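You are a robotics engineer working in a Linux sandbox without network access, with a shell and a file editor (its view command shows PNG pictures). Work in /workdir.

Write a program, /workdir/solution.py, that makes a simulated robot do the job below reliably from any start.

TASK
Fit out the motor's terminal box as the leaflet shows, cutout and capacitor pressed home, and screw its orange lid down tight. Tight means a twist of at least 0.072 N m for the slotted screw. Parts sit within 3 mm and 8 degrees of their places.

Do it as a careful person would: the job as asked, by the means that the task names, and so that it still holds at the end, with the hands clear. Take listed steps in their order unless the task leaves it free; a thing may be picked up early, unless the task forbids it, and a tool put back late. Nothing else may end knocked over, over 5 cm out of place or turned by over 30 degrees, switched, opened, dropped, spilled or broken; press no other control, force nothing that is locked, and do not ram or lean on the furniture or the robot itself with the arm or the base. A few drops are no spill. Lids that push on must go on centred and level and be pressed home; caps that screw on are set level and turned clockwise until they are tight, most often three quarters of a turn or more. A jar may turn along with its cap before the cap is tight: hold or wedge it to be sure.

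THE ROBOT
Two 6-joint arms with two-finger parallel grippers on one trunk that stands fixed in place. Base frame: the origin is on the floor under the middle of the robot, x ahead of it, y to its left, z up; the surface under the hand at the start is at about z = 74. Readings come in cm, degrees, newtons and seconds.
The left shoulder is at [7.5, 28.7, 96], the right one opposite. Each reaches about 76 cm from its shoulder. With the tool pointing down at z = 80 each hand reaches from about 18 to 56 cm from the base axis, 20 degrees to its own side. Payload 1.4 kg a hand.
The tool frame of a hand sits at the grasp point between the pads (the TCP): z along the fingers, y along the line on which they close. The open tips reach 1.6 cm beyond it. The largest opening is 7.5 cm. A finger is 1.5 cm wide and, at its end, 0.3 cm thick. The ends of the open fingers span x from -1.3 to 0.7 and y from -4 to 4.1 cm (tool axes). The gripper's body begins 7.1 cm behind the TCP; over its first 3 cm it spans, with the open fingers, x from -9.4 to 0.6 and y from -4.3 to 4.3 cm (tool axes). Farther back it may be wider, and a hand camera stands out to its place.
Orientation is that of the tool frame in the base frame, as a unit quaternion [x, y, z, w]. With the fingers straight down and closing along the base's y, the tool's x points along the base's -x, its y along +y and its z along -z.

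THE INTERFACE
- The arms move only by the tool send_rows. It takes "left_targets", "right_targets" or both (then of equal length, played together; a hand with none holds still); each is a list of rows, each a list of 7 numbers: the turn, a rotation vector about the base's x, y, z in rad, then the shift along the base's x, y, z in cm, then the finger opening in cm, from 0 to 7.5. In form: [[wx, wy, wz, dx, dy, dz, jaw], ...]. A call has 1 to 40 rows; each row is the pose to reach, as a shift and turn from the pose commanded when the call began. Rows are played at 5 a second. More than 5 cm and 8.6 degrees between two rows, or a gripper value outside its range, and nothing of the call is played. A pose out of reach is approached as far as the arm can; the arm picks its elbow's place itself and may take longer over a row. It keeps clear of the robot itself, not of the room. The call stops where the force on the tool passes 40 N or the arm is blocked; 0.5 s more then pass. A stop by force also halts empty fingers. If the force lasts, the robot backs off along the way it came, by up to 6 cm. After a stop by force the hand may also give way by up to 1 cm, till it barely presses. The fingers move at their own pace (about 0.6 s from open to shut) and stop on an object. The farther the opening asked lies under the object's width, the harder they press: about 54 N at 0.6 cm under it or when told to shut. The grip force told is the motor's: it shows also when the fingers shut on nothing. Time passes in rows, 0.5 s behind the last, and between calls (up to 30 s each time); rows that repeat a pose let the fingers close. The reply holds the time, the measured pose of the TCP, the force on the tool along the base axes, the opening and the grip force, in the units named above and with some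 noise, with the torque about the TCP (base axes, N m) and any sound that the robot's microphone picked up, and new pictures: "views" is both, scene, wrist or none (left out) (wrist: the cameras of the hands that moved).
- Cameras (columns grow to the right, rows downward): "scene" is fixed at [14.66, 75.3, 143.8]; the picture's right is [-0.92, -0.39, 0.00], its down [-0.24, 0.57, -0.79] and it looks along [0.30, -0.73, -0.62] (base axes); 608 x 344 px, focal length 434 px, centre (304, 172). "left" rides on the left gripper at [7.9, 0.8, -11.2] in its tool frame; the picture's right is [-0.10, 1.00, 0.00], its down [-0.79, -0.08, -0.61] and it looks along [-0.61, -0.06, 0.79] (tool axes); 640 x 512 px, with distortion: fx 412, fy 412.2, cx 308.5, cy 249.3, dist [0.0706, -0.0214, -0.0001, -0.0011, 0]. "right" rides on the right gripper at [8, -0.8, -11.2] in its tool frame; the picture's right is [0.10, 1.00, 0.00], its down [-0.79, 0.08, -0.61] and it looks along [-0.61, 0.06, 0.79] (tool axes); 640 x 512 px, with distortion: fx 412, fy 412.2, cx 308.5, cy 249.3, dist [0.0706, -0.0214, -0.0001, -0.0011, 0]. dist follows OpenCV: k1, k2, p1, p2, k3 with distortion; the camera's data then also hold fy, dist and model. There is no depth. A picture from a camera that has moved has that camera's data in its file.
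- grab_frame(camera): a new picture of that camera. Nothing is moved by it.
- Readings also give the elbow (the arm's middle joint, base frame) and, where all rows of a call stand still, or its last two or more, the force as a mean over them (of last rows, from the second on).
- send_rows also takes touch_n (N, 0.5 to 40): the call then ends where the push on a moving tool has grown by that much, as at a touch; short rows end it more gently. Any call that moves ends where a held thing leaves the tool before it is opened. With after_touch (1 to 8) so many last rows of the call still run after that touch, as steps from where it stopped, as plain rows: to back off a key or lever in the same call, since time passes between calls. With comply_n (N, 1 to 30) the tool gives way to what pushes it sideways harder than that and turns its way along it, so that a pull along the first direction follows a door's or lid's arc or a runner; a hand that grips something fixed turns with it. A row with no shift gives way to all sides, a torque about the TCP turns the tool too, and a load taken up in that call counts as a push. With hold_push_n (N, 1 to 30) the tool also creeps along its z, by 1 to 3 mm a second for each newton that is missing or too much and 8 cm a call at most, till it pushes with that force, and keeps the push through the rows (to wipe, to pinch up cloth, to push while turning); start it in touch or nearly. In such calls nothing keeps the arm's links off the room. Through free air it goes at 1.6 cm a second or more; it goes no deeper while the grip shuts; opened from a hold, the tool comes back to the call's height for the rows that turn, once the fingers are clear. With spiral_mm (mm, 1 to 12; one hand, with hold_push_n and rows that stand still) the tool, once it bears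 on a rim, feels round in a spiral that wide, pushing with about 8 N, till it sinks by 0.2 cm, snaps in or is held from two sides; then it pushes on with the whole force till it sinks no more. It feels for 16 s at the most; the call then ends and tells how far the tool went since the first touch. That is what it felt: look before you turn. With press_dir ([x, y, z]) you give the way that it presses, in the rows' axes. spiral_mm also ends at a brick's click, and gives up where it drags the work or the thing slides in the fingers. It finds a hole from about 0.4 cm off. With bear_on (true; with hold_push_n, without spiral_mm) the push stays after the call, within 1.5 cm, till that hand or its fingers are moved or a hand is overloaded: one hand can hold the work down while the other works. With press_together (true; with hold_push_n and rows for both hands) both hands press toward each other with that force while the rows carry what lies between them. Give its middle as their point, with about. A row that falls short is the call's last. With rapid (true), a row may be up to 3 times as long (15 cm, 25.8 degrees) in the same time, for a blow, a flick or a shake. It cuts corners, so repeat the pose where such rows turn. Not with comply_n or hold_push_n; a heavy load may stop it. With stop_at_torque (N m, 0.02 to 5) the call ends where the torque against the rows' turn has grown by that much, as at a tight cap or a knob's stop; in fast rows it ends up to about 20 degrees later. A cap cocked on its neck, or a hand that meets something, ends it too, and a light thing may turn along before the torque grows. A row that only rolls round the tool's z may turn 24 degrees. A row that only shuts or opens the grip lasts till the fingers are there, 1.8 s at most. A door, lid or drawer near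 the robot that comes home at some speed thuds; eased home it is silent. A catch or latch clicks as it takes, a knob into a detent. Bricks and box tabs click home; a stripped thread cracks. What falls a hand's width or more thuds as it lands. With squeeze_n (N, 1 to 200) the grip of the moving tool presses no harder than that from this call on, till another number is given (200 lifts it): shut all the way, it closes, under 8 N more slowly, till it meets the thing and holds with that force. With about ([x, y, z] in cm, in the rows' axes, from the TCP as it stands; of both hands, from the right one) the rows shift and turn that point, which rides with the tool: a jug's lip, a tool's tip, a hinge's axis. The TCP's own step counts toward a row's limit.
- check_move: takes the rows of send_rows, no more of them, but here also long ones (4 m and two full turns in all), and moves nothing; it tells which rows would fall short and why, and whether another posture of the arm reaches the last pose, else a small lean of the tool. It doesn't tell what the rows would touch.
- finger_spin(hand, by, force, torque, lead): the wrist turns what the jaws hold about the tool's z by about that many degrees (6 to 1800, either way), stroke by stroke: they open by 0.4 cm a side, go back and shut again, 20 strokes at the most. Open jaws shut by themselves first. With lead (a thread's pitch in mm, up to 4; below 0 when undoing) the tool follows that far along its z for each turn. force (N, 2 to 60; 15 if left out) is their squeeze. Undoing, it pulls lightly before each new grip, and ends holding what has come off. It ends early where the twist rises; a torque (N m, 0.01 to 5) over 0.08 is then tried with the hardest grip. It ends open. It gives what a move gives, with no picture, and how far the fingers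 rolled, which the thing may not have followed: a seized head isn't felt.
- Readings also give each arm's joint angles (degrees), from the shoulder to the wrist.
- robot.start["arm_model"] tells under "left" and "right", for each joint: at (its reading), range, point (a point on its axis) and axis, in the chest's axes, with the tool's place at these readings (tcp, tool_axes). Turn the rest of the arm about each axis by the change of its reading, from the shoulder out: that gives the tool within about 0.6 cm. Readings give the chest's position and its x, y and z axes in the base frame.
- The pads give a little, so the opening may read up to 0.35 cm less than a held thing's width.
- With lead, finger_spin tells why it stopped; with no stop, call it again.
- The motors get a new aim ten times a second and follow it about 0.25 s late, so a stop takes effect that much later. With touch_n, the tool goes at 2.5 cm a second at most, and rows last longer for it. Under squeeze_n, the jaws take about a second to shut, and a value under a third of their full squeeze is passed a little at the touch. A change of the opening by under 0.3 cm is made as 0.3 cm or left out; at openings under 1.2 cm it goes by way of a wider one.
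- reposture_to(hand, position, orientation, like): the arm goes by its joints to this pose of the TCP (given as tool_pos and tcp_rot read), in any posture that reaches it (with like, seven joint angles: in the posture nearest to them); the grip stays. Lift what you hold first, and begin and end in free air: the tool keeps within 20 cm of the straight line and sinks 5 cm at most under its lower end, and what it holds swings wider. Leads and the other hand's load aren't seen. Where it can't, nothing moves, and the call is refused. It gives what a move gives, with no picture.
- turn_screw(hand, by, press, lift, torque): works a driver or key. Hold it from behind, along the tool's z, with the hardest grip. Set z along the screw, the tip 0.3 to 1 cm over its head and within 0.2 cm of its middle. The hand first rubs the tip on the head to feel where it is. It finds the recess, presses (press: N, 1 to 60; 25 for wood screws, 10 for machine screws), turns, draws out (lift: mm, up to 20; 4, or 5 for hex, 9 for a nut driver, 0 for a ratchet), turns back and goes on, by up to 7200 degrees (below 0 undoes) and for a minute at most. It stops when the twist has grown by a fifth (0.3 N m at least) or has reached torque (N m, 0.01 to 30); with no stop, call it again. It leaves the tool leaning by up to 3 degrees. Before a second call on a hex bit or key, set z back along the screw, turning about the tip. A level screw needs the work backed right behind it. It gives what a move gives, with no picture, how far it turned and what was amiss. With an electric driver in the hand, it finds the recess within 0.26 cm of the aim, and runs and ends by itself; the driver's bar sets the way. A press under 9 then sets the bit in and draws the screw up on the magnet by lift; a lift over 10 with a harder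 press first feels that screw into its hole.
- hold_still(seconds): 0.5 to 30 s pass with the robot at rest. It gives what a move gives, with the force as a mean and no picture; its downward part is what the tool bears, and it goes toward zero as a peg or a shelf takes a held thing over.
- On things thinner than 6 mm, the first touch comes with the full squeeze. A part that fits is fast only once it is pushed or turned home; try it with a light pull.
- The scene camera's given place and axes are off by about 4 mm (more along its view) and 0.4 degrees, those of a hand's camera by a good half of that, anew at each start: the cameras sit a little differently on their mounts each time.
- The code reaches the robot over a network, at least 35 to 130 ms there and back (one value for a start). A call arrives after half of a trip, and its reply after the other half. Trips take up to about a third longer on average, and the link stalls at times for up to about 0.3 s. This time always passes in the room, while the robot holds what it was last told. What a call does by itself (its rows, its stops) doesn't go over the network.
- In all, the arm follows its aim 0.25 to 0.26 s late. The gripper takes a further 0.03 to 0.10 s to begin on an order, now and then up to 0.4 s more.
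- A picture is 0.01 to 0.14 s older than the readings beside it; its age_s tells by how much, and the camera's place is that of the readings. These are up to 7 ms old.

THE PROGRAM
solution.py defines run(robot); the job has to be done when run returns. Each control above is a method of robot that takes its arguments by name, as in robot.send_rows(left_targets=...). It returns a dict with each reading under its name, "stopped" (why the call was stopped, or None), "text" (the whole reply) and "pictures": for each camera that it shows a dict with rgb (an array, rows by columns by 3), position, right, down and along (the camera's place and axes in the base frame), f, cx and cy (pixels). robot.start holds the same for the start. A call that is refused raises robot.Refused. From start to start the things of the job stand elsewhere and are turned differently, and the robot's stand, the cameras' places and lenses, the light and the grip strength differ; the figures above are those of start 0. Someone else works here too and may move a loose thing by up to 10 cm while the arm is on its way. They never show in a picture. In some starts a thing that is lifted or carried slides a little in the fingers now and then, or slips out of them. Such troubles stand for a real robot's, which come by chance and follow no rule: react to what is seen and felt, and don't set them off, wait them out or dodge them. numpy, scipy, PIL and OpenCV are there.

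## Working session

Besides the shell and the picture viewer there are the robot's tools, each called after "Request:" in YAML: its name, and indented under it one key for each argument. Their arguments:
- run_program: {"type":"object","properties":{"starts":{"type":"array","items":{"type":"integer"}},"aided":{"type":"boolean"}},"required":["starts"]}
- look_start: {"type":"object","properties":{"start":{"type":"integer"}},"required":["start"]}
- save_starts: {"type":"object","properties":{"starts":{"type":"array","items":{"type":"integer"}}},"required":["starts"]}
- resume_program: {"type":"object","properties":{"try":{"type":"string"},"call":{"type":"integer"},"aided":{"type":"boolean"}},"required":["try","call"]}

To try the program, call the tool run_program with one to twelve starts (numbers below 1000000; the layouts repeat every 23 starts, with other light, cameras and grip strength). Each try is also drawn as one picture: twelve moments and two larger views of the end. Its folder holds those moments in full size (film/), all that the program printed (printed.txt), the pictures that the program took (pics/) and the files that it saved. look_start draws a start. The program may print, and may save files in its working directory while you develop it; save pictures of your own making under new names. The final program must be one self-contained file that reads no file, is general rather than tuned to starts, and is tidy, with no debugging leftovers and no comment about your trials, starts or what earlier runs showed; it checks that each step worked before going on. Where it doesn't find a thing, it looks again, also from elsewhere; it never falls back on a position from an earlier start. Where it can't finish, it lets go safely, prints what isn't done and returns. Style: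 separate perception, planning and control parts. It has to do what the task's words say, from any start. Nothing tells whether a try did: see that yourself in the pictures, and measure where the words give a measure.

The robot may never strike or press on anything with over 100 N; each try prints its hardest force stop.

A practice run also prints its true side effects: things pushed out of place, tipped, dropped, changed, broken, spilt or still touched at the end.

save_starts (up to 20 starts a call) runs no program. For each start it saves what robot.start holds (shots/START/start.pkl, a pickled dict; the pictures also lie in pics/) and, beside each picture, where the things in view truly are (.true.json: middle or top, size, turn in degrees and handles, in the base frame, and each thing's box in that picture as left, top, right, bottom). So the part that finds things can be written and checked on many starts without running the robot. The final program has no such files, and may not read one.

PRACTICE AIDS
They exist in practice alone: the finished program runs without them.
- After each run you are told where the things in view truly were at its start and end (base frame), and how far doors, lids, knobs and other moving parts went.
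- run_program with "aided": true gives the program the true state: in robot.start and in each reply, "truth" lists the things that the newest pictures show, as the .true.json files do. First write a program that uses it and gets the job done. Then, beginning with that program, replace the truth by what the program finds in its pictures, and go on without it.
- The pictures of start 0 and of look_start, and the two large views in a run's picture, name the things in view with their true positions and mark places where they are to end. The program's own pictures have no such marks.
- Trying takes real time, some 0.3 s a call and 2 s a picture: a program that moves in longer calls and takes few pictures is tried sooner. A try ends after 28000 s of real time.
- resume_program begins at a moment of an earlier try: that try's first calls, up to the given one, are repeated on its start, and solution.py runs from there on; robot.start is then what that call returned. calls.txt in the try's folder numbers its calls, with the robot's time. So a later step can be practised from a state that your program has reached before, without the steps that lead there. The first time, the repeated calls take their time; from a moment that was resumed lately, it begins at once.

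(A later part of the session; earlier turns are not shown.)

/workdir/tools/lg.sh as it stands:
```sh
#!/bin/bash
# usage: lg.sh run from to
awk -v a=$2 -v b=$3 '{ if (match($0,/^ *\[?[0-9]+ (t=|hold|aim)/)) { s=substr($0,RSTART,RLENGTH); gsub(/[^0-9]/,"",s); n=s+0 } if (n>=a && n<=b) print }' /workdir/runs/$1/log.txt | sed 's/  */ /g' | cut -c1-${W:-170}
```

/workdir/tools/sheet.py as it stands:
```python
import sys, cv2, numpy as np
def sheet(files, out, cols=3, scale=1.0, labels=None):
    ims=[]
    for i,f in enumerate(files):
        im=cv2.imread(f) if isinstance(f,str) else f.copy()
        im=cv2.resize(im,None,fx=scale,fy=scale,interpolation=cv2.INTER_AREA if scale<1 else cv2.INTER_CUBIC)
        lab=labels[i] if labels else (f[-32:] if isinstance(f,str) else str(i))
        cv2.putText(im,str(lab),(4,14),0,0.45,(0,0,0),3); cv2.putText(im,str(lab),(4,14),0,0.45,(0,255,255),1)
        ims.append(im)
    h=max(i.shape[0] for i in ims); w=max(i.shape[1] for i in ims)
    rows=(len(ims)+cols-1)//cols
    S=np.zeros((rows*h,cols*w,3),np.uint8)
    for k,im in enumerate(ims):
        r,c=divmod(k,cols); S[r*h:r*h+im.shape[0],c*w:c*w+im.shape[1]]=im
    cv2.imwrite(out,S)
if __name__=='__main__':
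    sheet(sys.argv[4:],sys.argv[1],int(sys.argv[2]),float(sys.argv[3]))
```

Request:
run_program:
  starts: [173,174,175,176,177,178,179,180,181,182,183,184]
  aided: true

```text
start 173: the program ran to its end; ended at 3152 s after 1476 calls; force stops 0; side effects: none; picture: runs/086_start173/film.png
truly, at the start (base frame, cm): terminal block middle [59.5, 14.8, 74.7], turned -143.0 degrees; cable grommet middle [33.3, 20.7, 74.9], turned 25.0 degrees; hooded box lid middle [52.6, -21.7, 75.7], turned 103.0 degrees; thermal cutout middle [47.6, 15.3, 74.9], turned 137.0 degrees; run capacitor middle [32.5, 6.4, 75.5], turned -149.0 degrees; slotted screw middle [32.5, -5.1, 74.4], turned 170.0 degrees; slotted screw middle [36.2, -1.4, 74.3], turned 134.0 degrees; slotted screw middle [38.5, -6.0, 74.3], turned 150.0 degrees; open pump motor middle [50.5, -0.9, 81.3], turned -90.0 degrees; flat screwdriver middle [60.0, 23.2, 85.3], turned -86.0 degrees
truly, at the end (base frame, cm): hooded box lid middle [50.5, 0.0, 89.9], turned 89.0 degrees; slotted screw middle [46.2, -5.5, 88.5], turned 168.0 degrees; slotted screw middle [54.8, -5.5, 88.5], turned -100.0 degrees; slotted screw middle [54.8, 5.5, 88.5], turned 106.0 degrees; slotted screw middle [46.2, 5.5, 88.5], turned -170.0 degrees; blue wound pole middle [40.1, -45.0, 76.8], turned 0.0 degrees; yellow wound pole middle [40.1, -52.0, 76.8], turned 0.0 degrees; red wound pole middle [40.1, -59.0, 76.8], turned 0.0 degrees; blue wound pole middle [47.1, -45.0, 76.8], turned 0.0 degrees; yellow wound pole middle [47.1, -52.0, 76.8], turned 0.0 degrees; red wound pole middle [47.1, -59.0, 76.8], turned 0.0 degrees; cross screwdriver middle [57.7, -45.5, 84.8], turned -107.0 degrees
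0:138 1:253 2:342 3:420 4:514 5:570 6:694 7:820 8:981 9:1075 10:1447 11:2116 12:2477 13:3142 cpu 193
11 ['505:the fingers did not close on the screw as th', '708:stopped in row 9 (right hand): the torque gr', '716:stopped in row 4 (right hand): the torque gr', '723:stopped in row 5 (right hand): the torque gr', '1040:stopped in row 4 (left hand): the torque gre', '1047:stopped in row 4 (left hand): the torque gre', '1158:stopped in row 11 (left hand): the torque gr', '1165:stopped in row 6 (left hand): the torque gre']

start 174: the program ran to its end; ended at 3278 s after 1513 calls; force stops 0; side effects: none; picture: runs/086_start174/film.png
truly, at the start (base frame, cm): terminal block middle [60.3, 14.0, 74.7], turned -160.0 degrees; cable grommet middle [30.5, 30.4, 74.9], turned 29.0 degrees; hooded box lid middle [54.1, -28.2, 75.7], turned 4.0 degrees; thermal cutout middle [40.6, 1.2, 74.9], turned -88.0 degrees; run capacitor middle [50.4, 22.9, 75.5], turned -164.0 degrees; slotted screw middle [61.9, -18.5, 74.4], turned -46.0 degrees; slotted screw middle [36.7, -17.9, 74.3], turned 152.0 degrees; slotted screw middle [35.7, 4.5, 74.4], turned -69.0 degrees; slotted screw middle [35.4, -2.0, 74.3], turned -178.0 degrees; open pump motor middle [50.5, -0.9, 81.3], turned -90.0 degrees; flat screwdriver middle [60.0, 23.2, 85.3], turned -86.0 degrees; blue wound pole middle [40.1, -45.0, 76.8], turned 0.0 degrees; blue wound pole middle [47.1, -45.0, 76.8], turned 0.0 degrees; cross screwdriver middle [57.7, -45.5, 84.8], turned -107.0 degrees
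truly, at the end (base frame, cm): hooded box lid middle [50.5, 0.0, 89.9], turned 89.0 degrees; slotted screw middle [54.8, 5.5, 88.5], turned 131.0 degrees; slotted screw middle [46.2, -5.5, 88.5], turned -132.0 degrees; slotted screw middle [54.8, -5.5, 88.5], turned -121.0 degrees; slotted screw middle [46.2, 5.5, 88.5], turned -145.0 degrees; blue wound pole middle [40.1, -45.0, 76.8], turned 0.0 degrees; yellow wound pole middle [40.1, -52.0, 76.8], turned 0.0 degrees; red wound pole middle [40.1, -59.0, 76.8], turned 0.0 degrees; blue wound pole middle [47.1, -45.0, 76.8], turned 0.0 degrees; yellow wound pole middle [47.1, -52.0, 76.8], turned 0.0 degrees; red wound pole middle [47.1, -59.0, 76.8], turned 0.0 degrees; cross screwdriver middle [57.7, -45.5, 84.8], turned -107.0 degrees
0:124 1:242 2:333 3:435 4:497 5:568 6:675 7:796 8:925 9:1170 10:1562 11:2218 12:2589 13:3267 cpu 218
13 ['584:the fingertips meet the lid before the screw', '610:the fingers did not close on the screw as th', '624:the fingers did not close on the screw as th', '769:stopped in row 8 (right hand): the torque gr', '777:stopped in row 4 (right hand): the torque gr', '784:stopped in row 3 (right hand): the torque gr', '1088:stopped in row 7 (left hand): the torque gre', '1099:stopped in row 7 (left hand): the torque gre']

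start 175: the program ran to its end; ended at 2946 s after 1378 calls; force stops 0; side effects: none; picture: runs/086_start175/film.png
truly, at the start (base frame, cm): terminal block middle [39.1, -17.1, 74.7], turned -164.0 degrees; cable grommet middle [49.1, -1.3, 74.9], turned 93.0 degrees; hooded box lid middle [32.3, -64.1, 75.7], turned 88.0 degrees; thermal cutout middle [32.2, -11.6, 74.9], turned -178.0 degrees; run capacitor middle [58.9, -9.7, 75.5], turned -83.0 degrees; slotted screw middle [44.0, -11.1, 74.4], turned 70.0 degrees; slotted screw middle [47.1, -42.2, 74.4], turned 73.0 degrees; slotted screw middle [33.1, -24.1, 74.4], turned -21.0 degrees; slotted screw middle [30.4, -21.4, 74.3], turned 102.0 degrees; open pump motor middle [42.1, -29.3, 81.3], turned -135.0 degrees; cross screwdriver middle [15.7, -65.9, 84.8], turned -152.0 degrees; blue wound pole middle [8.6, -58.1, 76.8], turned -45.0 degrees; leaflet middle [65.8, -49.8, 87.3], turned -117.0 degrees
truly, at the end (base frame, cm): terminal block middle [42.2, -25.0, 87.1], turned -135.0 degrees; hooded box lid middle [42.8, -28.6, 89.9], turned -135.0 degrees; slotted screw middle [41.9, -35.5, 88.5], turned -99.0 degrees; slotted screw middle [43.7, -21.7, 88.5], turned 174.0 degrees; slotted screw middle [49.7, -27.8, 88.5], turned -100.0 degrees; cross screwdriver middle [15.7, -65.9, 84.8], turned -152.0 degrees; blue wound pole middle [8.6, -58.1, 76.8], turned -45.0 degrees; blue wound pole middle [3.6, -53.1, 76.8], turned -45.0 degrees; yellow wound pole middle [3.6, -63.0, 76.8], turned -45.0 degrees; yellow wound pole middle [-1.3, -58.1, 76.8], turned -45.0 degrees; open pump motor middle [42.2, -29.2, 81.3], turned -135.0 degrees; red wound pole middle [-1.3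, -68.0, 76.8], turned -45.0 degrees; insulating disc middle [8.8, -72.5, 74.9], turned -135.0 degrees; red wound pole middle [-6.3, -63.0, 76.8], turned -45.0 degrees
0:133 1:496 2:560 3:680 4:728 5:797 6:1001 7:1106 8:1215 9:1292 10:1627 11:2051 12:2522 13:2940 cpu 288
15 ['84:stopped in row 5 (right hand): the held thin', '111:stopped in row 8 (right hand): the held thin', '136:stopped in row 6 (right hand): the held thin', '564:stopped in row 6 (right hand): the held thin', '831:stopped in row 15 (right hand): the torque g', '839:stopped in row 8 (right hand): the torque gr', '846:stopped in row 2 (right hand): the torque gr', '999:stopped in row 3 (right hand): the torque gr']

start 176: the program ran to its end; ended at 3373 s after 1580 calls; force stops 1, the hardest at 40 N; side effects: none; picture: runs/086_start176/film.png
truly, at the start (base frame, cm): terminal block middle [38.5, 4.1, 74.7], turned -163.0 degrees; cable grommet middle [36.3, -21.7, 74.9], turned -35.0 degrees; hooded box lid middle [48.7, -30.4, 75.7], turned 70.0 degrees; thermal cutout middle [45.4, 31.3, 74.9], turned 167.0 degrees; run capacitor middle [48.4, 23.8, 75.5], turned 89.0 degrees; slotted screw middle [38.6, 17.3, 74.4], turned 5.0 degrees; slotted screw middle [39.5, -3.4, 74.3], turned 166.0 degrees; slotted screw middle [37.8, -8.3, 74.3], turned 160.0 degrees; slotted screw middle [29.9, -2.8, 74.3], turned 136.0 degrees; open pump motor middle [50.5, -0.9, 81.3], turned -90.0 degrees; flat screwdriver middle [60.0, 23.2, 85.3], turned -86.0 degrees
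truly, at the end (base frame, cm): hooded box lid middle [50.6, 0.0, 89.9], turned -91.0 degrees; slotted screw middle [46.3, -5.5, 88.5], turned -168.0 degrees; slotted screw middle [46.2, 5.5, 88.5], turned -171.0 degrees; slotted screw middle [54.9, -5.5, 88.5], turned -85.0 degrees; slotted screw middle [54.8, 5.5, 88.5], turned -94.0 degrees; blue wound pole middle [40.1, -45.0, 76.8], turned 0.0 degrees; yellow wound pole middle [40.1, -52.0, 76.8], turned 0.0 degrees; red wound pole middle [40.1, -59.0, 76.8], turned 0.0 degrees; blue wound pole middle [47.1, -45.0, 76.8], turned 0.0 degrees; yellow wound pole middle [47.1, -52.0, 76.8], turned 0.0 degrees; red wound pole middle [47.1, -59.0, 76.8], turned 0.0 degrees; cross screwdriver middle [57.7, -45.5, 84.8], turned -107.0 degrees
0:113 1:186 2:309 3:436 4:494 5:570 6:669 7:925 8:1082 9:1274 10:1641 11:2312 12:2695 13:3364 cpu 209
14 ['409:the fingers did not close on the screw as th', '452:the fingertips meet the lid before the screw', '520:the screw is no longer where it was', '636:stopped in row 1 (left hand): the force on t', '813:stopped in row 8 (right hand): the torque gr', '821:stopped in row 4 (right hand): the torque gr', '828:stopped in row 3 (right hand): the torque gr', '1126:stopped in row 6 (left hand): the torque gre']

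start 177: the program ran to its end; ended at 2855 s after 1349 calls; force stops 0; side effects: none; picture: runs/086_start177/film.png
truly, at the start (base frame, cm): terminal block middle [20.3, -25.3, 74.7], turned 113.0 degrees; cable grommet middle [39.2, -14.9, 74.9], turned 176.0 degrees; hooded box lid middle [32.2, -55.4, 75.7], turned 156.0 degrees; thermal cutout middle [45.6, 3.0, 74.9], turned -172.0 degrees; run capacitor middle [47.1, -8.2, 75.5], turned 140.0 degrees; slotted screw middle [48.3, -43.4, 74.4], turned 15.0 degrees; slotted screw middle [45.9, -40.5, 74.3], turned 84.0 degrees; slotted screw middle [26.9, -46.3, 74.3], turned 164.0 degrees; slotted screw middle [27.2, -18.2, 74.3], turned -10.0 degrees; open pump motor middle [42.1, -29.3, 81.3], turned -135.0 degrees; cross screwdriver middle [15.7, -65.9, 84.8], turned -152.0 degrees; leaflet middle [68.1, -48.3, 87.3], turned -134.0 degrees
truly, at the end (base frame, cm): terminal block middle [42.2, -25.0, 87.1], turned 46.0 degrees; hooded box lid middle [42.8, -28.7, 89.9], turned -134.0 degrees; slotted screw middle [43.5, -21.8, 88.5], turned 121.0 degrees; cross screwdriver middle [15.7, -65.9, 84.8], turned -152.0 degrees; blue wound pole middle [8.6, -58.1, 76.8], turned -45.0 degrees; blue wound pole middle [3.6, -53.1, 76.8], turned -45.0 degrees; yellow wound pole middle [3.6, -63.0, 76.8], turned -45.0 degrees; open pump motor middle [42.2, -29.3, 81.3], turned -134.0 degrees; yellow wound pole middle [-1.3, -58.1, 76.8], turned -45.0 degrees
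0:120 1:200 2:348 3:420 4:466 5:538 6:807 7:952 8:1115 9:1183 10:1533 11:1922 12:2412 13:2849 cpu 206
19 ['362:the fingers did not close on the screw as th', '484:stopped in row 7 (right hand): the held thin', '531:the fingers did not close on the screw as th', '588:the fingers did not close on the screw as th', '779:stopped in row 20 (right hand): the held thi', '795:stopped in row 17 (right hand): the torque g', '806:stopped in row 7 (right hand): the torque gr', '813:stopped in row 3 (right hand): the torque gr']

start 178: the program ran to its end; ended at 3152 s after 1503 calls; force stops 0; side effects: none; picture: runs/086_start178/film.png
truly, at the start (base frame, cm): terminal block middle [31.7, 24.0, 74.7], turned -136.0 degrees; cable grommet middle [50.4, 28.9, 74.9], turned 2.0 degrees; hooded box lid middle [66.9, -28.8, 75.7], turned 102.0 degrees; thermal cutout middle [59.2, 31.0, 74.9], turned -147.0 degrees; run capacitor middle [43.8, 25.1, 75.5], turned -155.0 degrees; slotted screw middle [30.3, -16.9, 74.4], turned -95.0 degrees; slotted screw middle [41.0, 11.1, 74.4], turned 87.0 degrees; slotted screw middle [37.0, -22.4, 74.3], turned 58.0 degrees; slotted screw middle [40.0, -33.2, 74.4], turned 178.0 degrees; open pump motor middle [50.5, -0.9, 81.3], turned -90.0 degrees; flat screwdriver middle [60.0, 23.2, 85.3], turned -86.0 degrees
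truly, at the end (base frame, cm): cable grommet middle [50.5, -6.3, 87.6], turned -90.0 degrees; hooded box lid middle [50.5, 0.0, 89.9], turned 90.0 degrees; slotted screw middle [46.2, 5.4, 88.5], turned 155.0 degrees; slotted screw middle [46.2, -5.6, 88.5], turned 159.0 degrees; blue wound pole middle [40.1, -45.0, 76.8], turned 0.0 degrees; yellow wound pole middle [40.1, -52.0, 76.8], turned 0.0 degrees; red wound pole middle [40.1, -59.0, 76.8], turned 0.0 degrees; blue wound pole middle [47.1, -45.0, 76.8], turned 0.0 degrees; yellow wound pole middle [47.1, -52.0, 76.8], turned 0.0 degrees; red wound pole middle [47.1, -59.0, 76.8], turned 0.0 degrees; cross screwdriver middle [57.7, -45.5, 84.8], turned -107.0 degrees
0:139 1:213 2:371 3:506 4:598 5:703 6:793 7:903 8:1007 9:1161 10:1518 11:2171 12:2524 13:3143 cpu 187
10 ['357:the lid is not in the fingers as it should b', '767:stopped in row 9 (right hand): the torque gr', '774:stopped in row 3 (right hand): the torque gr', '1073:stopped in row 9 (left hand): the torque gre', '1082:stopped in row 2 (left hand): the torque gre', '1197:stopped in row 9 (left hand): the torque gre', '1205:stopped in row 4 (left hand): the torque gre', '1212:stopped in row 4 (left hand): the torque gre']

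start 179: the program ran to its end; ended at 2710 s after 1203 calls; force stops 0; side effects: none; picture: runs/086_start179/film.png
truly, at the start (base frame, cm): cable grommet middle [35.1, 32.0, 74.9], turned -118.0 degrees; hooded box lid middle [50.8, -0.2, 75.7], turned 178.0 degrees; thermal cutout middle [33.2, 42.8, 74.9], turned 54.0 degrees; run capacitor middle [40.8, 55.2, 75.5], turned -69.0 degrees; slotted screw middle [26.8, 9.2, 74.3], turned -85.0 degrees; slotted screw middle [32.6, 3.8, 74.4], turned 27.0 degrees; slotted screw middle [51.3, 9.5, 74.4], turned 13.0 degrees; yellow wound pole middle [42.1, -27.0, 76.8], turned 0.0 degrees; red wound pole middle [42.1, -34.0, 76.8], turned 0.0 degrees; yellow wound pole middle [35.1, -27.0, 76.8], turned 0.0 degrees; red wound pole middle [35.1, -34.0, 76.8], turned 0.0 degrees; blue wound pole middle [42.1, -20.0, 76.8], turned 0.0 degrees; blue wound pole middle [35.1, -20.0, 76.8], turned 0.0 degrees; cross screwdriver middle [52.7, -20.5, 84.8], turned -107.0 degrees; insulating disc middle [52.5, -30.0, 74.9], turned -90.0 degrees; open pump motor middle [45.5, 24.1, 81.3], turned -90.0 degrees
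truly, at the end (base frame, cm): cable grommet middle [45.5, 18.8, 87.6], turned -90.0 degrees; hooded box lid middle [45.6, 25.1, 89.9], turned 90.0 degrees; slotted screw middle [49.8, 19.5, 88.5], turned -105.0 degrees; slotted screw middle [49.8, 30.5, 88.5], turned 162.0 degrees; red wound pole middle [35.1, -34.0, 76.8], turned 0.0 degrees; slot wedge middle [34.5, -65.0, 77.1], turned 0.0 degrees; flat screwdriver middle [55.0, 48.2, 85.3], turned -86.0 degrees; yellow wound pole middle [35.1, -27.0, 76.8], turned 0.0 degrees; red wound pole middle [42.1, -34.0, 76.8], turned 0.0 degrees; slot wedge middle [39.5, -65.0, 77.1], turned 0.0 degrees; open pump motor middle [45.5, 24.1, 81.3], turned -90.0 degrees; yellow wound pole middle [42.1, -27.0, 76.8], turned 0.0 degrees; blue wound pole middle [35.1, -20.0, 76.8], turned 0.0 degrees
0:148 1:222 2:289 3:348 4:420 5:482 6:786 7:971 8:1034 9:1102 10:1467 11:1893 12:2268 13:2699 cpu 197
12 ['345:the fingertips meet the lid before the screw', '373:the fingers did not close on the screw as th', '452:the screw is no longer where it was', '735:stopped in row 3 (left hand): the torque gre', '742:stopped in row 3 (left hand): the torque gre', '894:stopped in row 3 (left hand): the torque gre', '903:stopped in row 3 (left hand): the torque gre', '1024:stopped in row 5 (left hand): the torque gre']

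start 180: the program ran to its end; ended at 1706 s after 1141 calls; force stops 0; side effects: none; picture: runs/086_start180/film.png
truly, at the start (base frame, cm): terminal block middle [35.1, 8.3, 74.7], turned -117.0 degrees; cable grommet middle [44.3, -4.2, 74.9], turned 113.0 degrees; hooded box lid middle [65.3, -17.5, 75.7], turned 114.0 degrees; thermal cutout middle [46.1, 40.3, 74.9], turned -82.0 degrees; run capacitor middle [52.9, 31.8, 75.5], turned 31.0 degrees; slotted screw middle [39.8, -4.4, 74.3], turned 109.0 degrees; slotted screw middle [38.4, -9.7, 74.3], turned -114.0 degrees; slotted screw middle [44.1, 13.1, 74.3], turned 154.0 degrees; slotted screw middle [50.4, -28.2, 74.3], turned -160.0 degrees; blue wound pole middle [45.1, -40.0, 76.8], turned 0.0 degrees; open pump motor middle [55.5, 4.1, 81.3], turned -90.0 degrees; blue wound pole middle [52.1, -40.0, 76.8], turned 0.0 degrees; yellow wound pole middle [45.1, -47.0, 76.8], turned 0.0 degrees; cross screwdriver middle [62.7, -40.5, 84.8], turned -107.0 degrees
truly, at the end (base frame, cm): terminal block middle [52.5, 7.2, 87.1], turned -90.0 degrees; cable grommet middle [38.7, 4.6, 75.0], turned -90.0 degrees; hooded box lid middle [65.3, -17.5, 75.7], turned 114.0 degrees; thermal cutout middle [52.5, 2.3, 87.5], turned -90.0 degrees; run capacitor middle [56.3, 5.0, 88.2], turned -90.0 degrees; slotted screw middle [39.8, -4.4, 74.3], turned 109.0 degrees; slotted screw middle [38.4, -9.7, 74.3], turned -114.0 degrees; yellow wound pole middle [45.1, -47.0, 76.8], turned 0.0 degrees; red wound pole middle [45.1, -54.0, 76.8], turned 0.0 degrees; blue wound pole middle [45.1, -40.0, 76.8], turned 0.0 degrees; yellow wound pole middle [52.1, -47.0, 76.8], turned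 0.0 degrees; red wound pole middle [52.1, -54.0, 76.8], turned 0.0 degrees; blue wound pole middle [52.1, -40.0, 76.8], turned 0.0 degrees
0:148 1:295 2:370 3:446 FAIL fit the grommet: the grommet is not in the fingers as it should be cpu 258
16 ['96:the terminal block has slid too far in the f', '271:the grommet is not in the fingers as it shou', '275:the grommet is not in the fingers as it shou', '296:the grommet is not in the fingers as it shou', '300:the grommet is not in the fingers as it shou', '326:the grommet has slid too far in the fingers', '352:the grommet is not in the fingers as it shou', '579:the grommet does not go in']

start 181: the program ran to its end; ended at 3488 s after 1678 calls; force stops 0; side effects: none; picture: runs/086_start181/film.png
truly, at the start (base frame, cm): terminal block middle [39.8, 12.9, 74.7], turned -81.0 degrees; cable grommet middle [59.8, -4.4, 74.9], turned 72.0 degrees; hooded box lid middle [57.7, -26.1, 75.7], turned -112.0 degrees; thermal cutout middle [40.0, 21.8, 74.9], turned 87.0 degrees; run capacitor middle [36.2, 32.7, 75.5], turned 91.0 degrees; slotted screw middle [38.6, -5.2, 74.3], turned -112.0 degrees; slotted screw middle [35.5, 16.4, 74.3], turned 128.0 degrees; slotted screw middle [52.9, -15.9, 74.4], turned -14.0 degrees; slotted screw middle [33.1, -4.2, 74.4], turned 161.0 degrees; open pump motor middle [50.5, 4.1, 81.3], turned -90.0 degrees; flat screwdriver middle [60.0, 28.2, 85.3], turned -86.0 degrees; blue wound pole middle [40.1, -40.0, 76.8], turned 0.0 degrees; blue wound pole middle [47.1, -40.0, 76.8], turned 0.0 degrees
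truly, at the end (base frame, cm): hooded box lid middle [50.5, 5.0, 89.9], turned -91.0 degrees; slotted screw middle [46.2, -0.5, 88.5], turned -168.0 degrees; slotted screw middle [54.8, 10.4, 88.5], turned 135.0 degrees; slotted screw middle [54.8, -0.6, 88.5], turned -82.0 degrees; slotted screw middle [46.2, 10.5, 88.5], turned -158.0 degrees; yellow wound pole middle [40.1, -47.0, 76.8], turned 0.0 degrees; red wound pole middle [40.1, -54.0, 76.8], turned 0.0 degrees; blue wound pole middle [40.1, -40.0, 76.8], turned 0.0 degrees; yellow wound pole middle [47.1, -47.0, 76.8], turned 0.0 degrees; red wound pole middle [47.1, -54.0, 76.8], turned 0.0 degrees; blue wound pole middle [47.1, -40.0, 76.8], turned 0.0 degrees; cross screwdriver middle [57.7, -40.5, 84.8], turned -107.0 degrees
0:122 1:226 2:329 3:460 4:630 5:768 6:910 7:1039 8:1153 9:1344 10:1715 11:2454 12:2795 13:3478 cpu 255
14 ['279:stopped in row 19 (right hand): the held thi', '451:the fingertips meet the lid before the screw', '656:the fingers did not close on the screw as th', '694:the fingertips meet the lid before the screw', '718:the fingers did not close on the screw as th', '871:stopped in row 9 (right hand): the torque gr', '878:stopped in row 3 (right hand): the torque gr', '1235:stopped in row 8 (left hand): the torque gre']

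start 182: the program ran to its end; ended at 3573 s after 1660 calls; force stops 0; side effects: none; picture: runs/086_start182/film.png
truly, at the start (base frame, cm): terminal block middle [35.3, -4.7, 74.7], turned 57.0 degrees; cable grommet middle [60.9, -0.5, 74.9], turned -66.0 degrees; hooded box lid middle [53.5, -24.4, 75.7], turned 87.0 degrees; thermal cutout middle [44.0, 25.9, 74.9], turned -80.0 degrees; run capacitor middle [36.7, 2.8, 75.5], turned -24.0 degrees; slotted screw middle [48.7, -13.8, 74.4], turned 91.0 degrees; slotted screw middle [35.9, -10.8, 74.3], turned 177.0 degrees; slotted screw middle [52.6, -9.1, 74.4], turned 43.0 degrees; blue wound pole middle [40.1, -40.0, 76.8], turned 0.0 degrees; open pump motor middle [50.5, 4.1, 81.3], turned -90.0 degrees; blue wound pole middle [47.1, -40.0, 76.8], turned 0.0 degrees; cross screwdriver middle [57.7, -40.5, 84.8], turned -107.0 degrees; yellow wound pole middle [40.1, -47.0, 76.8], turned 0.0 degrees; yellow wound pole middle [47.1, -47.0, 76.8], turned 0.0 degrees; red wound pole middle [40.1, -54.0, 76.8], turned 0.0 degrees; flat screwdriver middle [60.0, 28.2, 85.3], turned -86.0 degrees
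truly, at the end (base frame, cm): cable grommet middle [50.4, -1.3, 87.6], turned -91.0 degrees; hooded box lid middle [50.4, 5.0, 89.9], turned -91.0 degrees; slotted screw middle [46.2, -0.5, 88.5], turned -165.0 degrees; slotted screw middle [54.8, -0.5, 88.5], turned -84.0 degrees; slotted screw middle [46.2, 10.5, 88.5], turned -153.0 degrees; yellow wound pole middle [40.1, -47.0, 76.8], turned 0.0 degrees; blue wound pole middle [40.1, -40.0, 76.8], turned 0.0 degrees; red wound pole middle [40.1, -54.0, 76.8], turned 0.0 degrees; yellow wound pole middle [47.1, -47.0, 76.8], turned 0.0 degrees; blue wound pole middle [47.1, -40.0, 76.8], turned 0.0 degrees; red wound pole middle [47.1, -54.0, 76.8], turned 0.0 degrees; cross screwdriver middle [57.7, -40.5, 84.8], turned -107.0 degrees
0:149 1:382 2:457 3:523 4:642 5:772 6:989 7:1110 8:1250 9:1475 10:1868 11:2567 12:2905 13:3562 cpu 268
14 ['85:stopped in row 6 (left hand): the held thing', '478:the fingertips meet the lid before the screw', '615:the screw is not in the fingers as it should', '716:the fingers did not close on the screw as th', '906:stopped in row 9 (right hand): the torque gr', '913:stopped in row 11 (right hand): the torque g', '920:stopped in row 3 (right hand): the torque gr', '927:stopped in row 3 (right hand): the torque gr']

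start 183: the program ran to its end; ended at 2598 s after 1165 calls; force stops 1, the hardest at 40 N; side effects: none; picture: runs/086_start183/film.png
truly, at the start (base frame, cm): terminal block middle [43.9, -11.1, 74.7], turned -20.0 degrees; cable grommet middle [53.3, -11.6, 74.9], turned 101.0 degrees; hooded box lid middle [28.4, -50.5, 75.7], turned 144.0 degrees; thermal cutout middle [36.7, -26.1, 74.9], turned -82.0 degrees; run capacitor middle [59.0, -4.7, 75.5], turned -169.0 degrees; slotted screw middle [38.2, -58.8, 74.4], turned 141.0 degrees; slotted screw middle [46.5, -46.6, 74.4], turned 169.0 degrees; open pump motor middle [42.1, -36.3, 81.3], turned -135.0 degrees; flat screwdriver middle [65.9, -26.0, 85.3], turned -131.0 degrees; leaflet middle [68.2, -45.1, 87.3], turned -136.0 degrees; cross screwdriver middle [15.7, -73.0, 84.8], turned -152.0 degrees
truly, at the end (base frame, cm): cable grommet middle [38.4, -40.1, 87.6], turned 45.0 degrees; hooded box lid middle [42.8, -35.7, 89.9], turned -135.0 degrees; slotted screw middle [49.7, -34.9, 88.5], turned -54.0 degrees; slotted screw middle [35.9, -36.5, 88.5], turned -100.0 degrees; slotted screw middle [43.7, -28.8, 88.5], turned 63.0 degrees; slotted screw middle [41.9, -42.6, 88.5], turned -113.0 degrees; cross screwdriver middle [15.7, -73.0, 84.8], turned -152.0 degrees; blue wound pole middle [3.6, -60.2, 76.8], turned -45.0 degrees; blue wound pole middle [8.6, -65.1, 76.8], turned -45.0 degrees; open pump motor middle [42.2, -36.3, 81.3], turned -135.0 degrees; yellow wound pole middle [-1.3, -65.1, 76.8], turned -45.0 degrees; yellow wound pole middle [3.6, -70.1, 76.8], turned -45.0 degrees
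0:123 1:197 2:275 3:348 4:399 5:458 6:609 7:727 8:848 9:944 10:1310 11:1731 12:2176 13:2593 cpu 169
15 ['304:stopped in row 9 (right hand): the held thin', '377:stopped in row 1 (right hand): the force on ', '643:stopped in row 5 (right hand): the torque gr', '650:stopped in row 6 (right hand): the torque gr', '798:stopped in row 18 (right hand): the torque g', '805:stopped in row 8 (right hand): the torque gr', '812:stopped in row 3 (right hand): the torque gr', '962:stopped in row 18 (right hand): the torque g']

start 184: the program ran to its end; ended at 3486 s after 1684 calls; force stops 0; side effects: none; picture: runs/086_start184/film.png
truly, at the start (base frame, cm): terminal block middle [41.1, 12.1, 74.7], turned 88.0 degrees; cable grommet middle [29.9, 19.4, 74.9], turned -162.0 degrees; hooded box lid middle [60.3, -17.2, 75.7], turned 174.0 degrees; thermal cutout middle [40.2, 34.3, 74.8], turned -170.0 degrees; run capacitor middle [31.5, 6.4, 75.5], turned 4.0 degrees; slotted screw middle [30.9, 28.5, 74.4], turned 167.0 degrees; slotted screw middle [38.1, -1.2, 74.4], turned -68.0 degrees; slotted screw middle [32.9, -10.1, 74.3], turned 148.0 degrees; slotted screw middle [37.0, -14.5, 74.3], turned 166.0 degrees; open pump motor middle [50.5, 9.1, 81.3], turned -90.0 degrees; blue wound pole middle [40.1, -35.0, 76.8], turned 0.0 degrees; blue wound pole middle [47.1, -35.0, 76.8], turned 0.0 degrees; cross screwdriver middle [57.7, -35.5, 84.8], turned -107.0 degrees; yellow wound pole middle [40.1, -42.0, 76.8], turned 0.0 degrees; yellow wound pole middle [47.1, -42.0, 76.8], turned 0.0 degrees; flat screwdriver middle [60.0, 33.2, 85.3], turned -86.0 degrees
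truly, at the end (base frame, cm): hooded box lid middle [50.5, 10.0, 89.9], turned 90.0 degrees; slotted screw middle [46.2, 4.5, 88.5], turned -132.0 degrees; slotted screw middle [46.2, 15.5, 88.5], turned -171.0 degrees; slotted screw middle [54.8, 15.5, 88.5], turned 64.0 degrees; red wound pole middle [40.1, -49.0, 76.8], turned 0.0 degrees; red wound pole middle [47.1, -49.0, 76.8], turned 0.0 degrees; yellow wound pole middle [47.1, -42.0, 76.8], turned 0.0 degrees; blue wound pole middle [47.1, -35.0, 76.8], turned 0.0 degrees; cross screwdriver middle [57.7, -35.5, 84.8], turned -107.0 degrees
0:132 1:277 2:369 3:467 4:518 5:653 6:769 7:951 8:1017 9:1162 10:1560 11:2175 12:2817 13:3473 cpu 207
32 ['488:the fingertips meet the lid before the screw', '779:stopped in row 10 (right hand): the torque g', '786:stopped in row 3 (right hand): the torque gr', '793:stopped in row 2 (right hand): the torque gr', '1074:stopped in row 4 (left hand): the torque gre', '1081:stopped in row 3 (left hand): the torque gre', '1186:stopped in row 16 (left hand): the torque gr', '1193:stopped in row 9 (left hand): the torque gre']
```

```bash
cd /workdir && for n in 173 174 175 176 177 178 179 181 182 183 184; do echo "== $n"; grep TROUBLE runs/086_start$n/log.txt | grep -v "torque gr" | cut -c1-130; grep " head " runs/086_start$n/log.txt | sed 's/.*head \([^ ]*\).*/\1/' | cut -c1-5 | tr '\n' ' '; echo; done
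```

```text
== 173
[505 t=902] TROUBLE the fingers did not close on the screw as they should
-0.02 0.072 0.066 None None 0.018 
== 174
[584 t=1046] TROUBLE the fingertips meet the lid before the screw is in
[610 t=1088] TROUBLE the fingers did not close on the screw as they should
[624 t=1110] TROUBLE the fingers did not close on the screw as they should
None 0.116 0.069 0.134 0.074 
== 175
[84 t=196] TROUBLE stopped in row 5 (right hand): the held thing left the tool; the commanded pose is now the measured one
[111 t=267] TROUBLE stopped in row 8 (right hand): the held thing left the tool; the commanded pose is now the measured one
[136 t=336] TROUBLE stopped in row 6 (right hand): the held thing left the tool; the commanded pose is now the measured one
[564 t=994] TROUBLE stopped in row 6 (right hand): the held thing left the tool; the commanded pose is now the measured one
[1180 t=2471] TROUBLE stopped in row 1 (right hand): the held thing left the tool; the commanded pose is now the measured one
0.091 None -0.02 0.129 0.089 
== 176
[409 t=755] TROUBLE the fingers did not close on the screw as they should
[452 t=829] TROUBLE the fingertips meet the lid before the screw is in
[520 t=948] TROUBLE the screw is no longer where it was
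[636 t=1154] TROUBLE stopped in row 1 (left hand): the force on the tool passed its limit at 40 N (the readings are from after the
0.088 0.048 None -0.07 0.091 
== 177
[362 t=616] TROUBLE the fingers did not close on the screw as they should
[484 t=800] TROUBLE stopped in row 7 (right hand): the held thing left the tool; the commanded pose is now the measured one
[531 t=891] TROUBLE the fingers did not close on the screw as they should
[588 t=996] TROUBLE the fingers did not close on the screw as they should
[779 t=1449] TROUBLE stopped in row 20 (right hand): the held thing left the tool; the commanded pose is now the measured one
[1125 t=2327] TROUBLE stopped in row 14 (right hand): the held thing left the tool; the commanded pose is now the measured one
[1135 t=2345] TROUBLE stopped in row 7 (right hand): the held thing left the tool; the commanded pose is now the measured one
[1150 t=2368] TROUBLE stopped in row 5 (right hand): the held thing left the tool; the commanded pose is now the measured one
0.088 None -0.03 -0.07 -0.03 
== 178
[357 t=630] TROUBLE the lid is not in the fingers as it should be
0.107 0.069 0.085 0.098 
== 179
[345 t=589] TROUBLE the fingertips meet the lid before the screw is in
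[373 t=642] TROUBLE the fingers did not close on the screw as they should
[452 t=800] TROUBLE the screw is no longer where it was
0.129 0.078 0.082 0.104 
== 181
[279 t=524] TROUBLE stopped in row 19 (right hand): the held thing left the tool; the commanded pose is now the measured one
[451 t=830] TROUBLE the fingertips meet the lid before the screw is in
[656 t=1199] TROUBLE the fingers did not close on the screw as they should
[694 t=1254] TROUBLE the fingertips meet the lid before the screw is in
[718 t=1288] TROUBLE the fingers did not close on the screw as they should
0.029 0.046 0.086 None None 0.087 
== 182
[85 t=192] TROUBLE stopped in row 6 (left hand): the held thing left the tool; the commanded pose is now the measured one
[478 t=901] TROUBLE the fingertips meet the lid before the screw is in
[615 t=1156] TROUBLE the screw is not in the fingers as it should be
[716 t=1338] TROUBLE the fingers did not close on the screw as they should
0.080 0.072 0.103 0.082 
== 183
[304 t=502] TROUBLE stopped in row 9 (right hand): the held thing left the tool; the commanded pose is now the measured one
[377 t=645] TROUBLE stopped in row 1 (right hand): the force on the tool passed its limit at 40 N (the readings are from after the
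[984 t=2148] TROUBLE stopped in row 3 (right hand): the held thing left the tool; the commanded pose is now the measured one
None 0.084 -0.02 0.065 0.057 
== 184
[488 t=879] TROUBLE the fingertips meet the lid before the screw is in
[1200 t=2514] TROUBLE stopped in row 10 (left hand): the held thing left the tool; the commanded pose is now the measured one
[1215 t=2544] TROUBLE stopped in row 11 (left hand): the held thing left the tool; the commanded pose is now the measured one
[1230 t=2572] TROUBLE stopped in row 10 (left hand): the held thing left the tool; the commanded pose is now the measured one
[1238 t=2588] TROUBLE stopped in row 11 (left hand): the held thing left the tool; the commanded pose is now the measured one
[1246 t=2603] TROUBLE stopped in row 11 (left hand): the held thing left the tool; the commanded pose is now the measured one
[1254 t=2618] TROUBLE stopped in row 11 (left hand): the held thing left the tool; the commanded pose is now the measured one
[1269 t=2643] TROUBLE stopped in row 11 (left hand): the held thing left the tool; the commanded pose is now the measured one
[1277 t=2658] TROUBLE stopped in row 11 (left hand): the held thing left the tool; the commanded pose is now the measured one
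[1285 t=2673] TROUBLE stopped in row 11 (left hand): the held thing left the tool; the commanded pose is now the measured one
[1293 t=2688] TROUBLE stopped in row 12 (left hand): the held thing left the tool; the commanded pose is now the measured one
[1301 t=2703] TROUBLE stopped in row 10 (left hand): the held thing left the tool; the commanded pose is now the measured one
[1316 t=2728] TROUBLE stopped in row 12 (left hand): the held thing left the tool; the commanded pose is now the measured one
[1324 t=2743] TROUBLE stopped in row 6 (left hand): the held thing left the tool; the commanded pose is now the measured one
[1339 t=2767] TROUBLE stopped in row 12 (left hand): the held thing left the tool; the commanded pose is now the measured one
[1347 t=2782] TROUBLE stopped in row 12 (left hand): the held thing left the tool; the commanded pose is now the measured one
0.085 0.100 0.093 -0.03 
```

```bash
cd /workdir && W=170 tools/lg.sh 086_start180 245 420
```

```text
 [250 t=442.6] heard: snap
[253 t=446] pressed None
CHECKPOINT s3 call 253 t=445.6
[253 t=446] ===== fit the grommet
[256 t=451] PLAN grommet [43.8 -4.58] rest 0 score 1.01 right final lean -35 cost 9.8 true ([44.3, -4.2, 74.9], 0, 113.0)
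 again [-0.44 0.7 -0.05 0.07]
[271 t=479] TROUBLE the grommet is not in the fingers as it should be
Trying again: the grommet is not in the fingers as it should be.
[275 t=489] TROUBLE the grommet is not in the fingers as it should be
[280 t=495] put down [39.4 5.16]
[285 t=503] PLAN grommet [39.56 5.62] rest 0 score 1.00 right final lean -35 cost 9.8 true ([39.2, 4.9, 74.9], 0, 90.0)
 again [-0.46 -0.3 -0.91 0.32]
[296 t=518] TROUBLE the grommet is not in the fingers as it should be
Trying again: the grommet is not in the fingers as it should be.
[300 t=526] TROUBLE the grommet is not in the fingers as it should be
[305 t=533] put down [39.17 5.16]
[310 t=542] PLAN grommet [39.29 5.77] rest 0 score 1.00 right final lean -35 cost 9.8 true ([39.0, 4.9, 74.9], 0, 90.0)
 again [-0.47 -0.2 -1.05 0.3 ]
picked grommet right w1.4 lean -35/-35 cost 9.8 [ 0.06 -0. 1.13] [-0.3 0.02 0.87] 1.31
 grip change [0. 9. 0.] [-0.35 0.02 -0.26] goal
 324 aim [-0.01 -0. 0.01] off [-0.47 0.88 3.09] site 0.80 part 0.53 [-0.24 0.94] (-0.5, -5.8, 1.9, 9, -180.0)
[326 t=566] TROUBLE the grommet has slid too far in the fingers
Trying again: the grommet has slid too far in the fingers.
[336 t=584] put down [ 39.5 -28.99]
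[340 t=588] PLAN grommet [ 40.15 -28.51] rest 0 score 1.00 right stop [ 39.27 -29.03] lean 5 cost 14.2 true ([39.9, -28.3, 75.0], 90, 150.0)
 again [ 0.6 -0.12 -0.1 0.14]
picked grommet right w1.4 lean 5/5 cost 14.2 [-0.01 -0. 1.15] [-0.32 0. 1.17] 1.29
 grip change [ -1. -13. -1.] [-0.31 0. 0.02] goal
[352 t=607] TROUBLE the grommet is not in the fingers as it should be
[357 t=614] put down [ 39.4 -29.02]
[360 t=617] PLAN grommet [ 38.86 -29.31] rest 0 score 1.00 right final lean -35 cost 9.8 true ([39.0, -28.8, 75.0], 90, 89.0)
 again [ 0.51 -0.06 0.03 0.12]
picked grommet right w1.4 lean -35/-35 cost 9.8 [ 0.06 -0. 1.13] [0.14 0.01 0.8 ] 1.33
 grip change [-3. 9. 3.] [ 0.08 0.01 -0.33] goal
 374 aim [-0.01 -0. 0.01] off [-0.32 0.8 3.22] site 0.70 part 0.46 [0.02 0.82] (0.0, -5.8, 1.9, 81, -179.0)
 376 aim [-0.01 -0. 0.01] off [-0.18 0.24 2.81] site 0.86 part 0.61 [-0.07 0.92] (0.2, -6.4, 1.4, 84, -180.0)
 378 aim [-0.01 -0. 0.01] off [ 0.19 -0.47 2.19] site 0.78 part 0.59 [0.24 0.97] (0.5, -7.1, 1.2, 73, -180.0)
 380 aim [-0.01 -0. 0.01] off [ 0.13 -0.11 2.82] site 0.80 part 0.73 [0.24 0.93] (0.4, -6.8, 1.9, 72, 177.0)
 382 aim [-0.01 -0. 0.01] off [-0.26 0.03 1.85] site 0.85 part 0.71 [0.4 0.92] (0.2, -6.6, 1.0, 71, 177.0)
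 384 aim [-0.01 -0. 0.01] off [ 0.14 -0.16 2.77] site 0.85 part 0.66 [0.06 0.8 ] (0.4, -6.9, 1.6, 67, 176.0)
 386 aim [-0.01 -0. 0.01] off [ 0. -0.1 2.77] site 0.76 part 0.66 [0.06 0.82] (0.3, -6.8, 1.6, 68, 177.0)
 388 aim [-0.01 -0. 0.01] off [0.29 0.11 2.2 ] site 0.80 part 0.69 [0.04 0.83] (0.4, -6.6, 1.0, 67, 177.0)
 390 aim [-0. 0. 0.] off [-0.21 -0.18 1.57] site 0.82 part 0.77 [0.54 1.1 ] (0.1, -6.8, 0.9, 67, 177.0)
 401 aim [-0. 0. 0.] off [-0.25 -0.2 1.58] site 0.76 part 0.65 [0.54 1.1 ] (0.1, -6.8, 0.9, 70, 177.0)
 403 aim [-0. 0. 0.] off [0.18 0.06 2.5 ] site 0.74 part 0.71 [0.47 1.2 ] (0.4, -6.6, 1.9, 71, 178.0)
 405 aim [-0. 0. 0.] off [-0.1 0.05 1.61] site 0.86 part 0.79 [0.55 1.08] (0.2, -6.6, 1.0, 70, 178.0)
 416 aim [-0. 0. 0.] off [-0.15 0.09 1.57] site 0.85 part 0.83 [0.54 1.11] (0.2, -6.6, 0.9, 70, 177.0)
 418 aim [ 0.01 0. -0.01] off [-0.03 -0.06 1.66] site 0.86 part 0.69 [0.55 1.09] (0.3, -6.7, 1.0, 70, 178.0)
```

```bash
cd /workdir && ls runs/086_start180/*.jpg | sed 's/.*\///' | awk -F_ '$1>250 && $1<380' | sort -n | tr '\n' ' '; cd runs/086_start180; python ../../tools/sheet.py ../../tmp/a.png 4 0.6 $(ls *.jpg | awk -F_ '$1>250 && $1<380' | sort -n)
```

```text
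263_pre.jpg 271_trouble.jpg 275_trouble.jpg 289_pre.jpg 296_trouble.jpg 300_trouble.jpg 315_pre.jpg 322_held.jpg 324_grommet.jpg 326_trouble.jpg 343_pre.jpg 349_held.jpg 352_trouble.jpg 364_pre.jpg 371_held.jpg 374_grommet.jpg 376_grommet.jpg 378_grommet.jpg 
```

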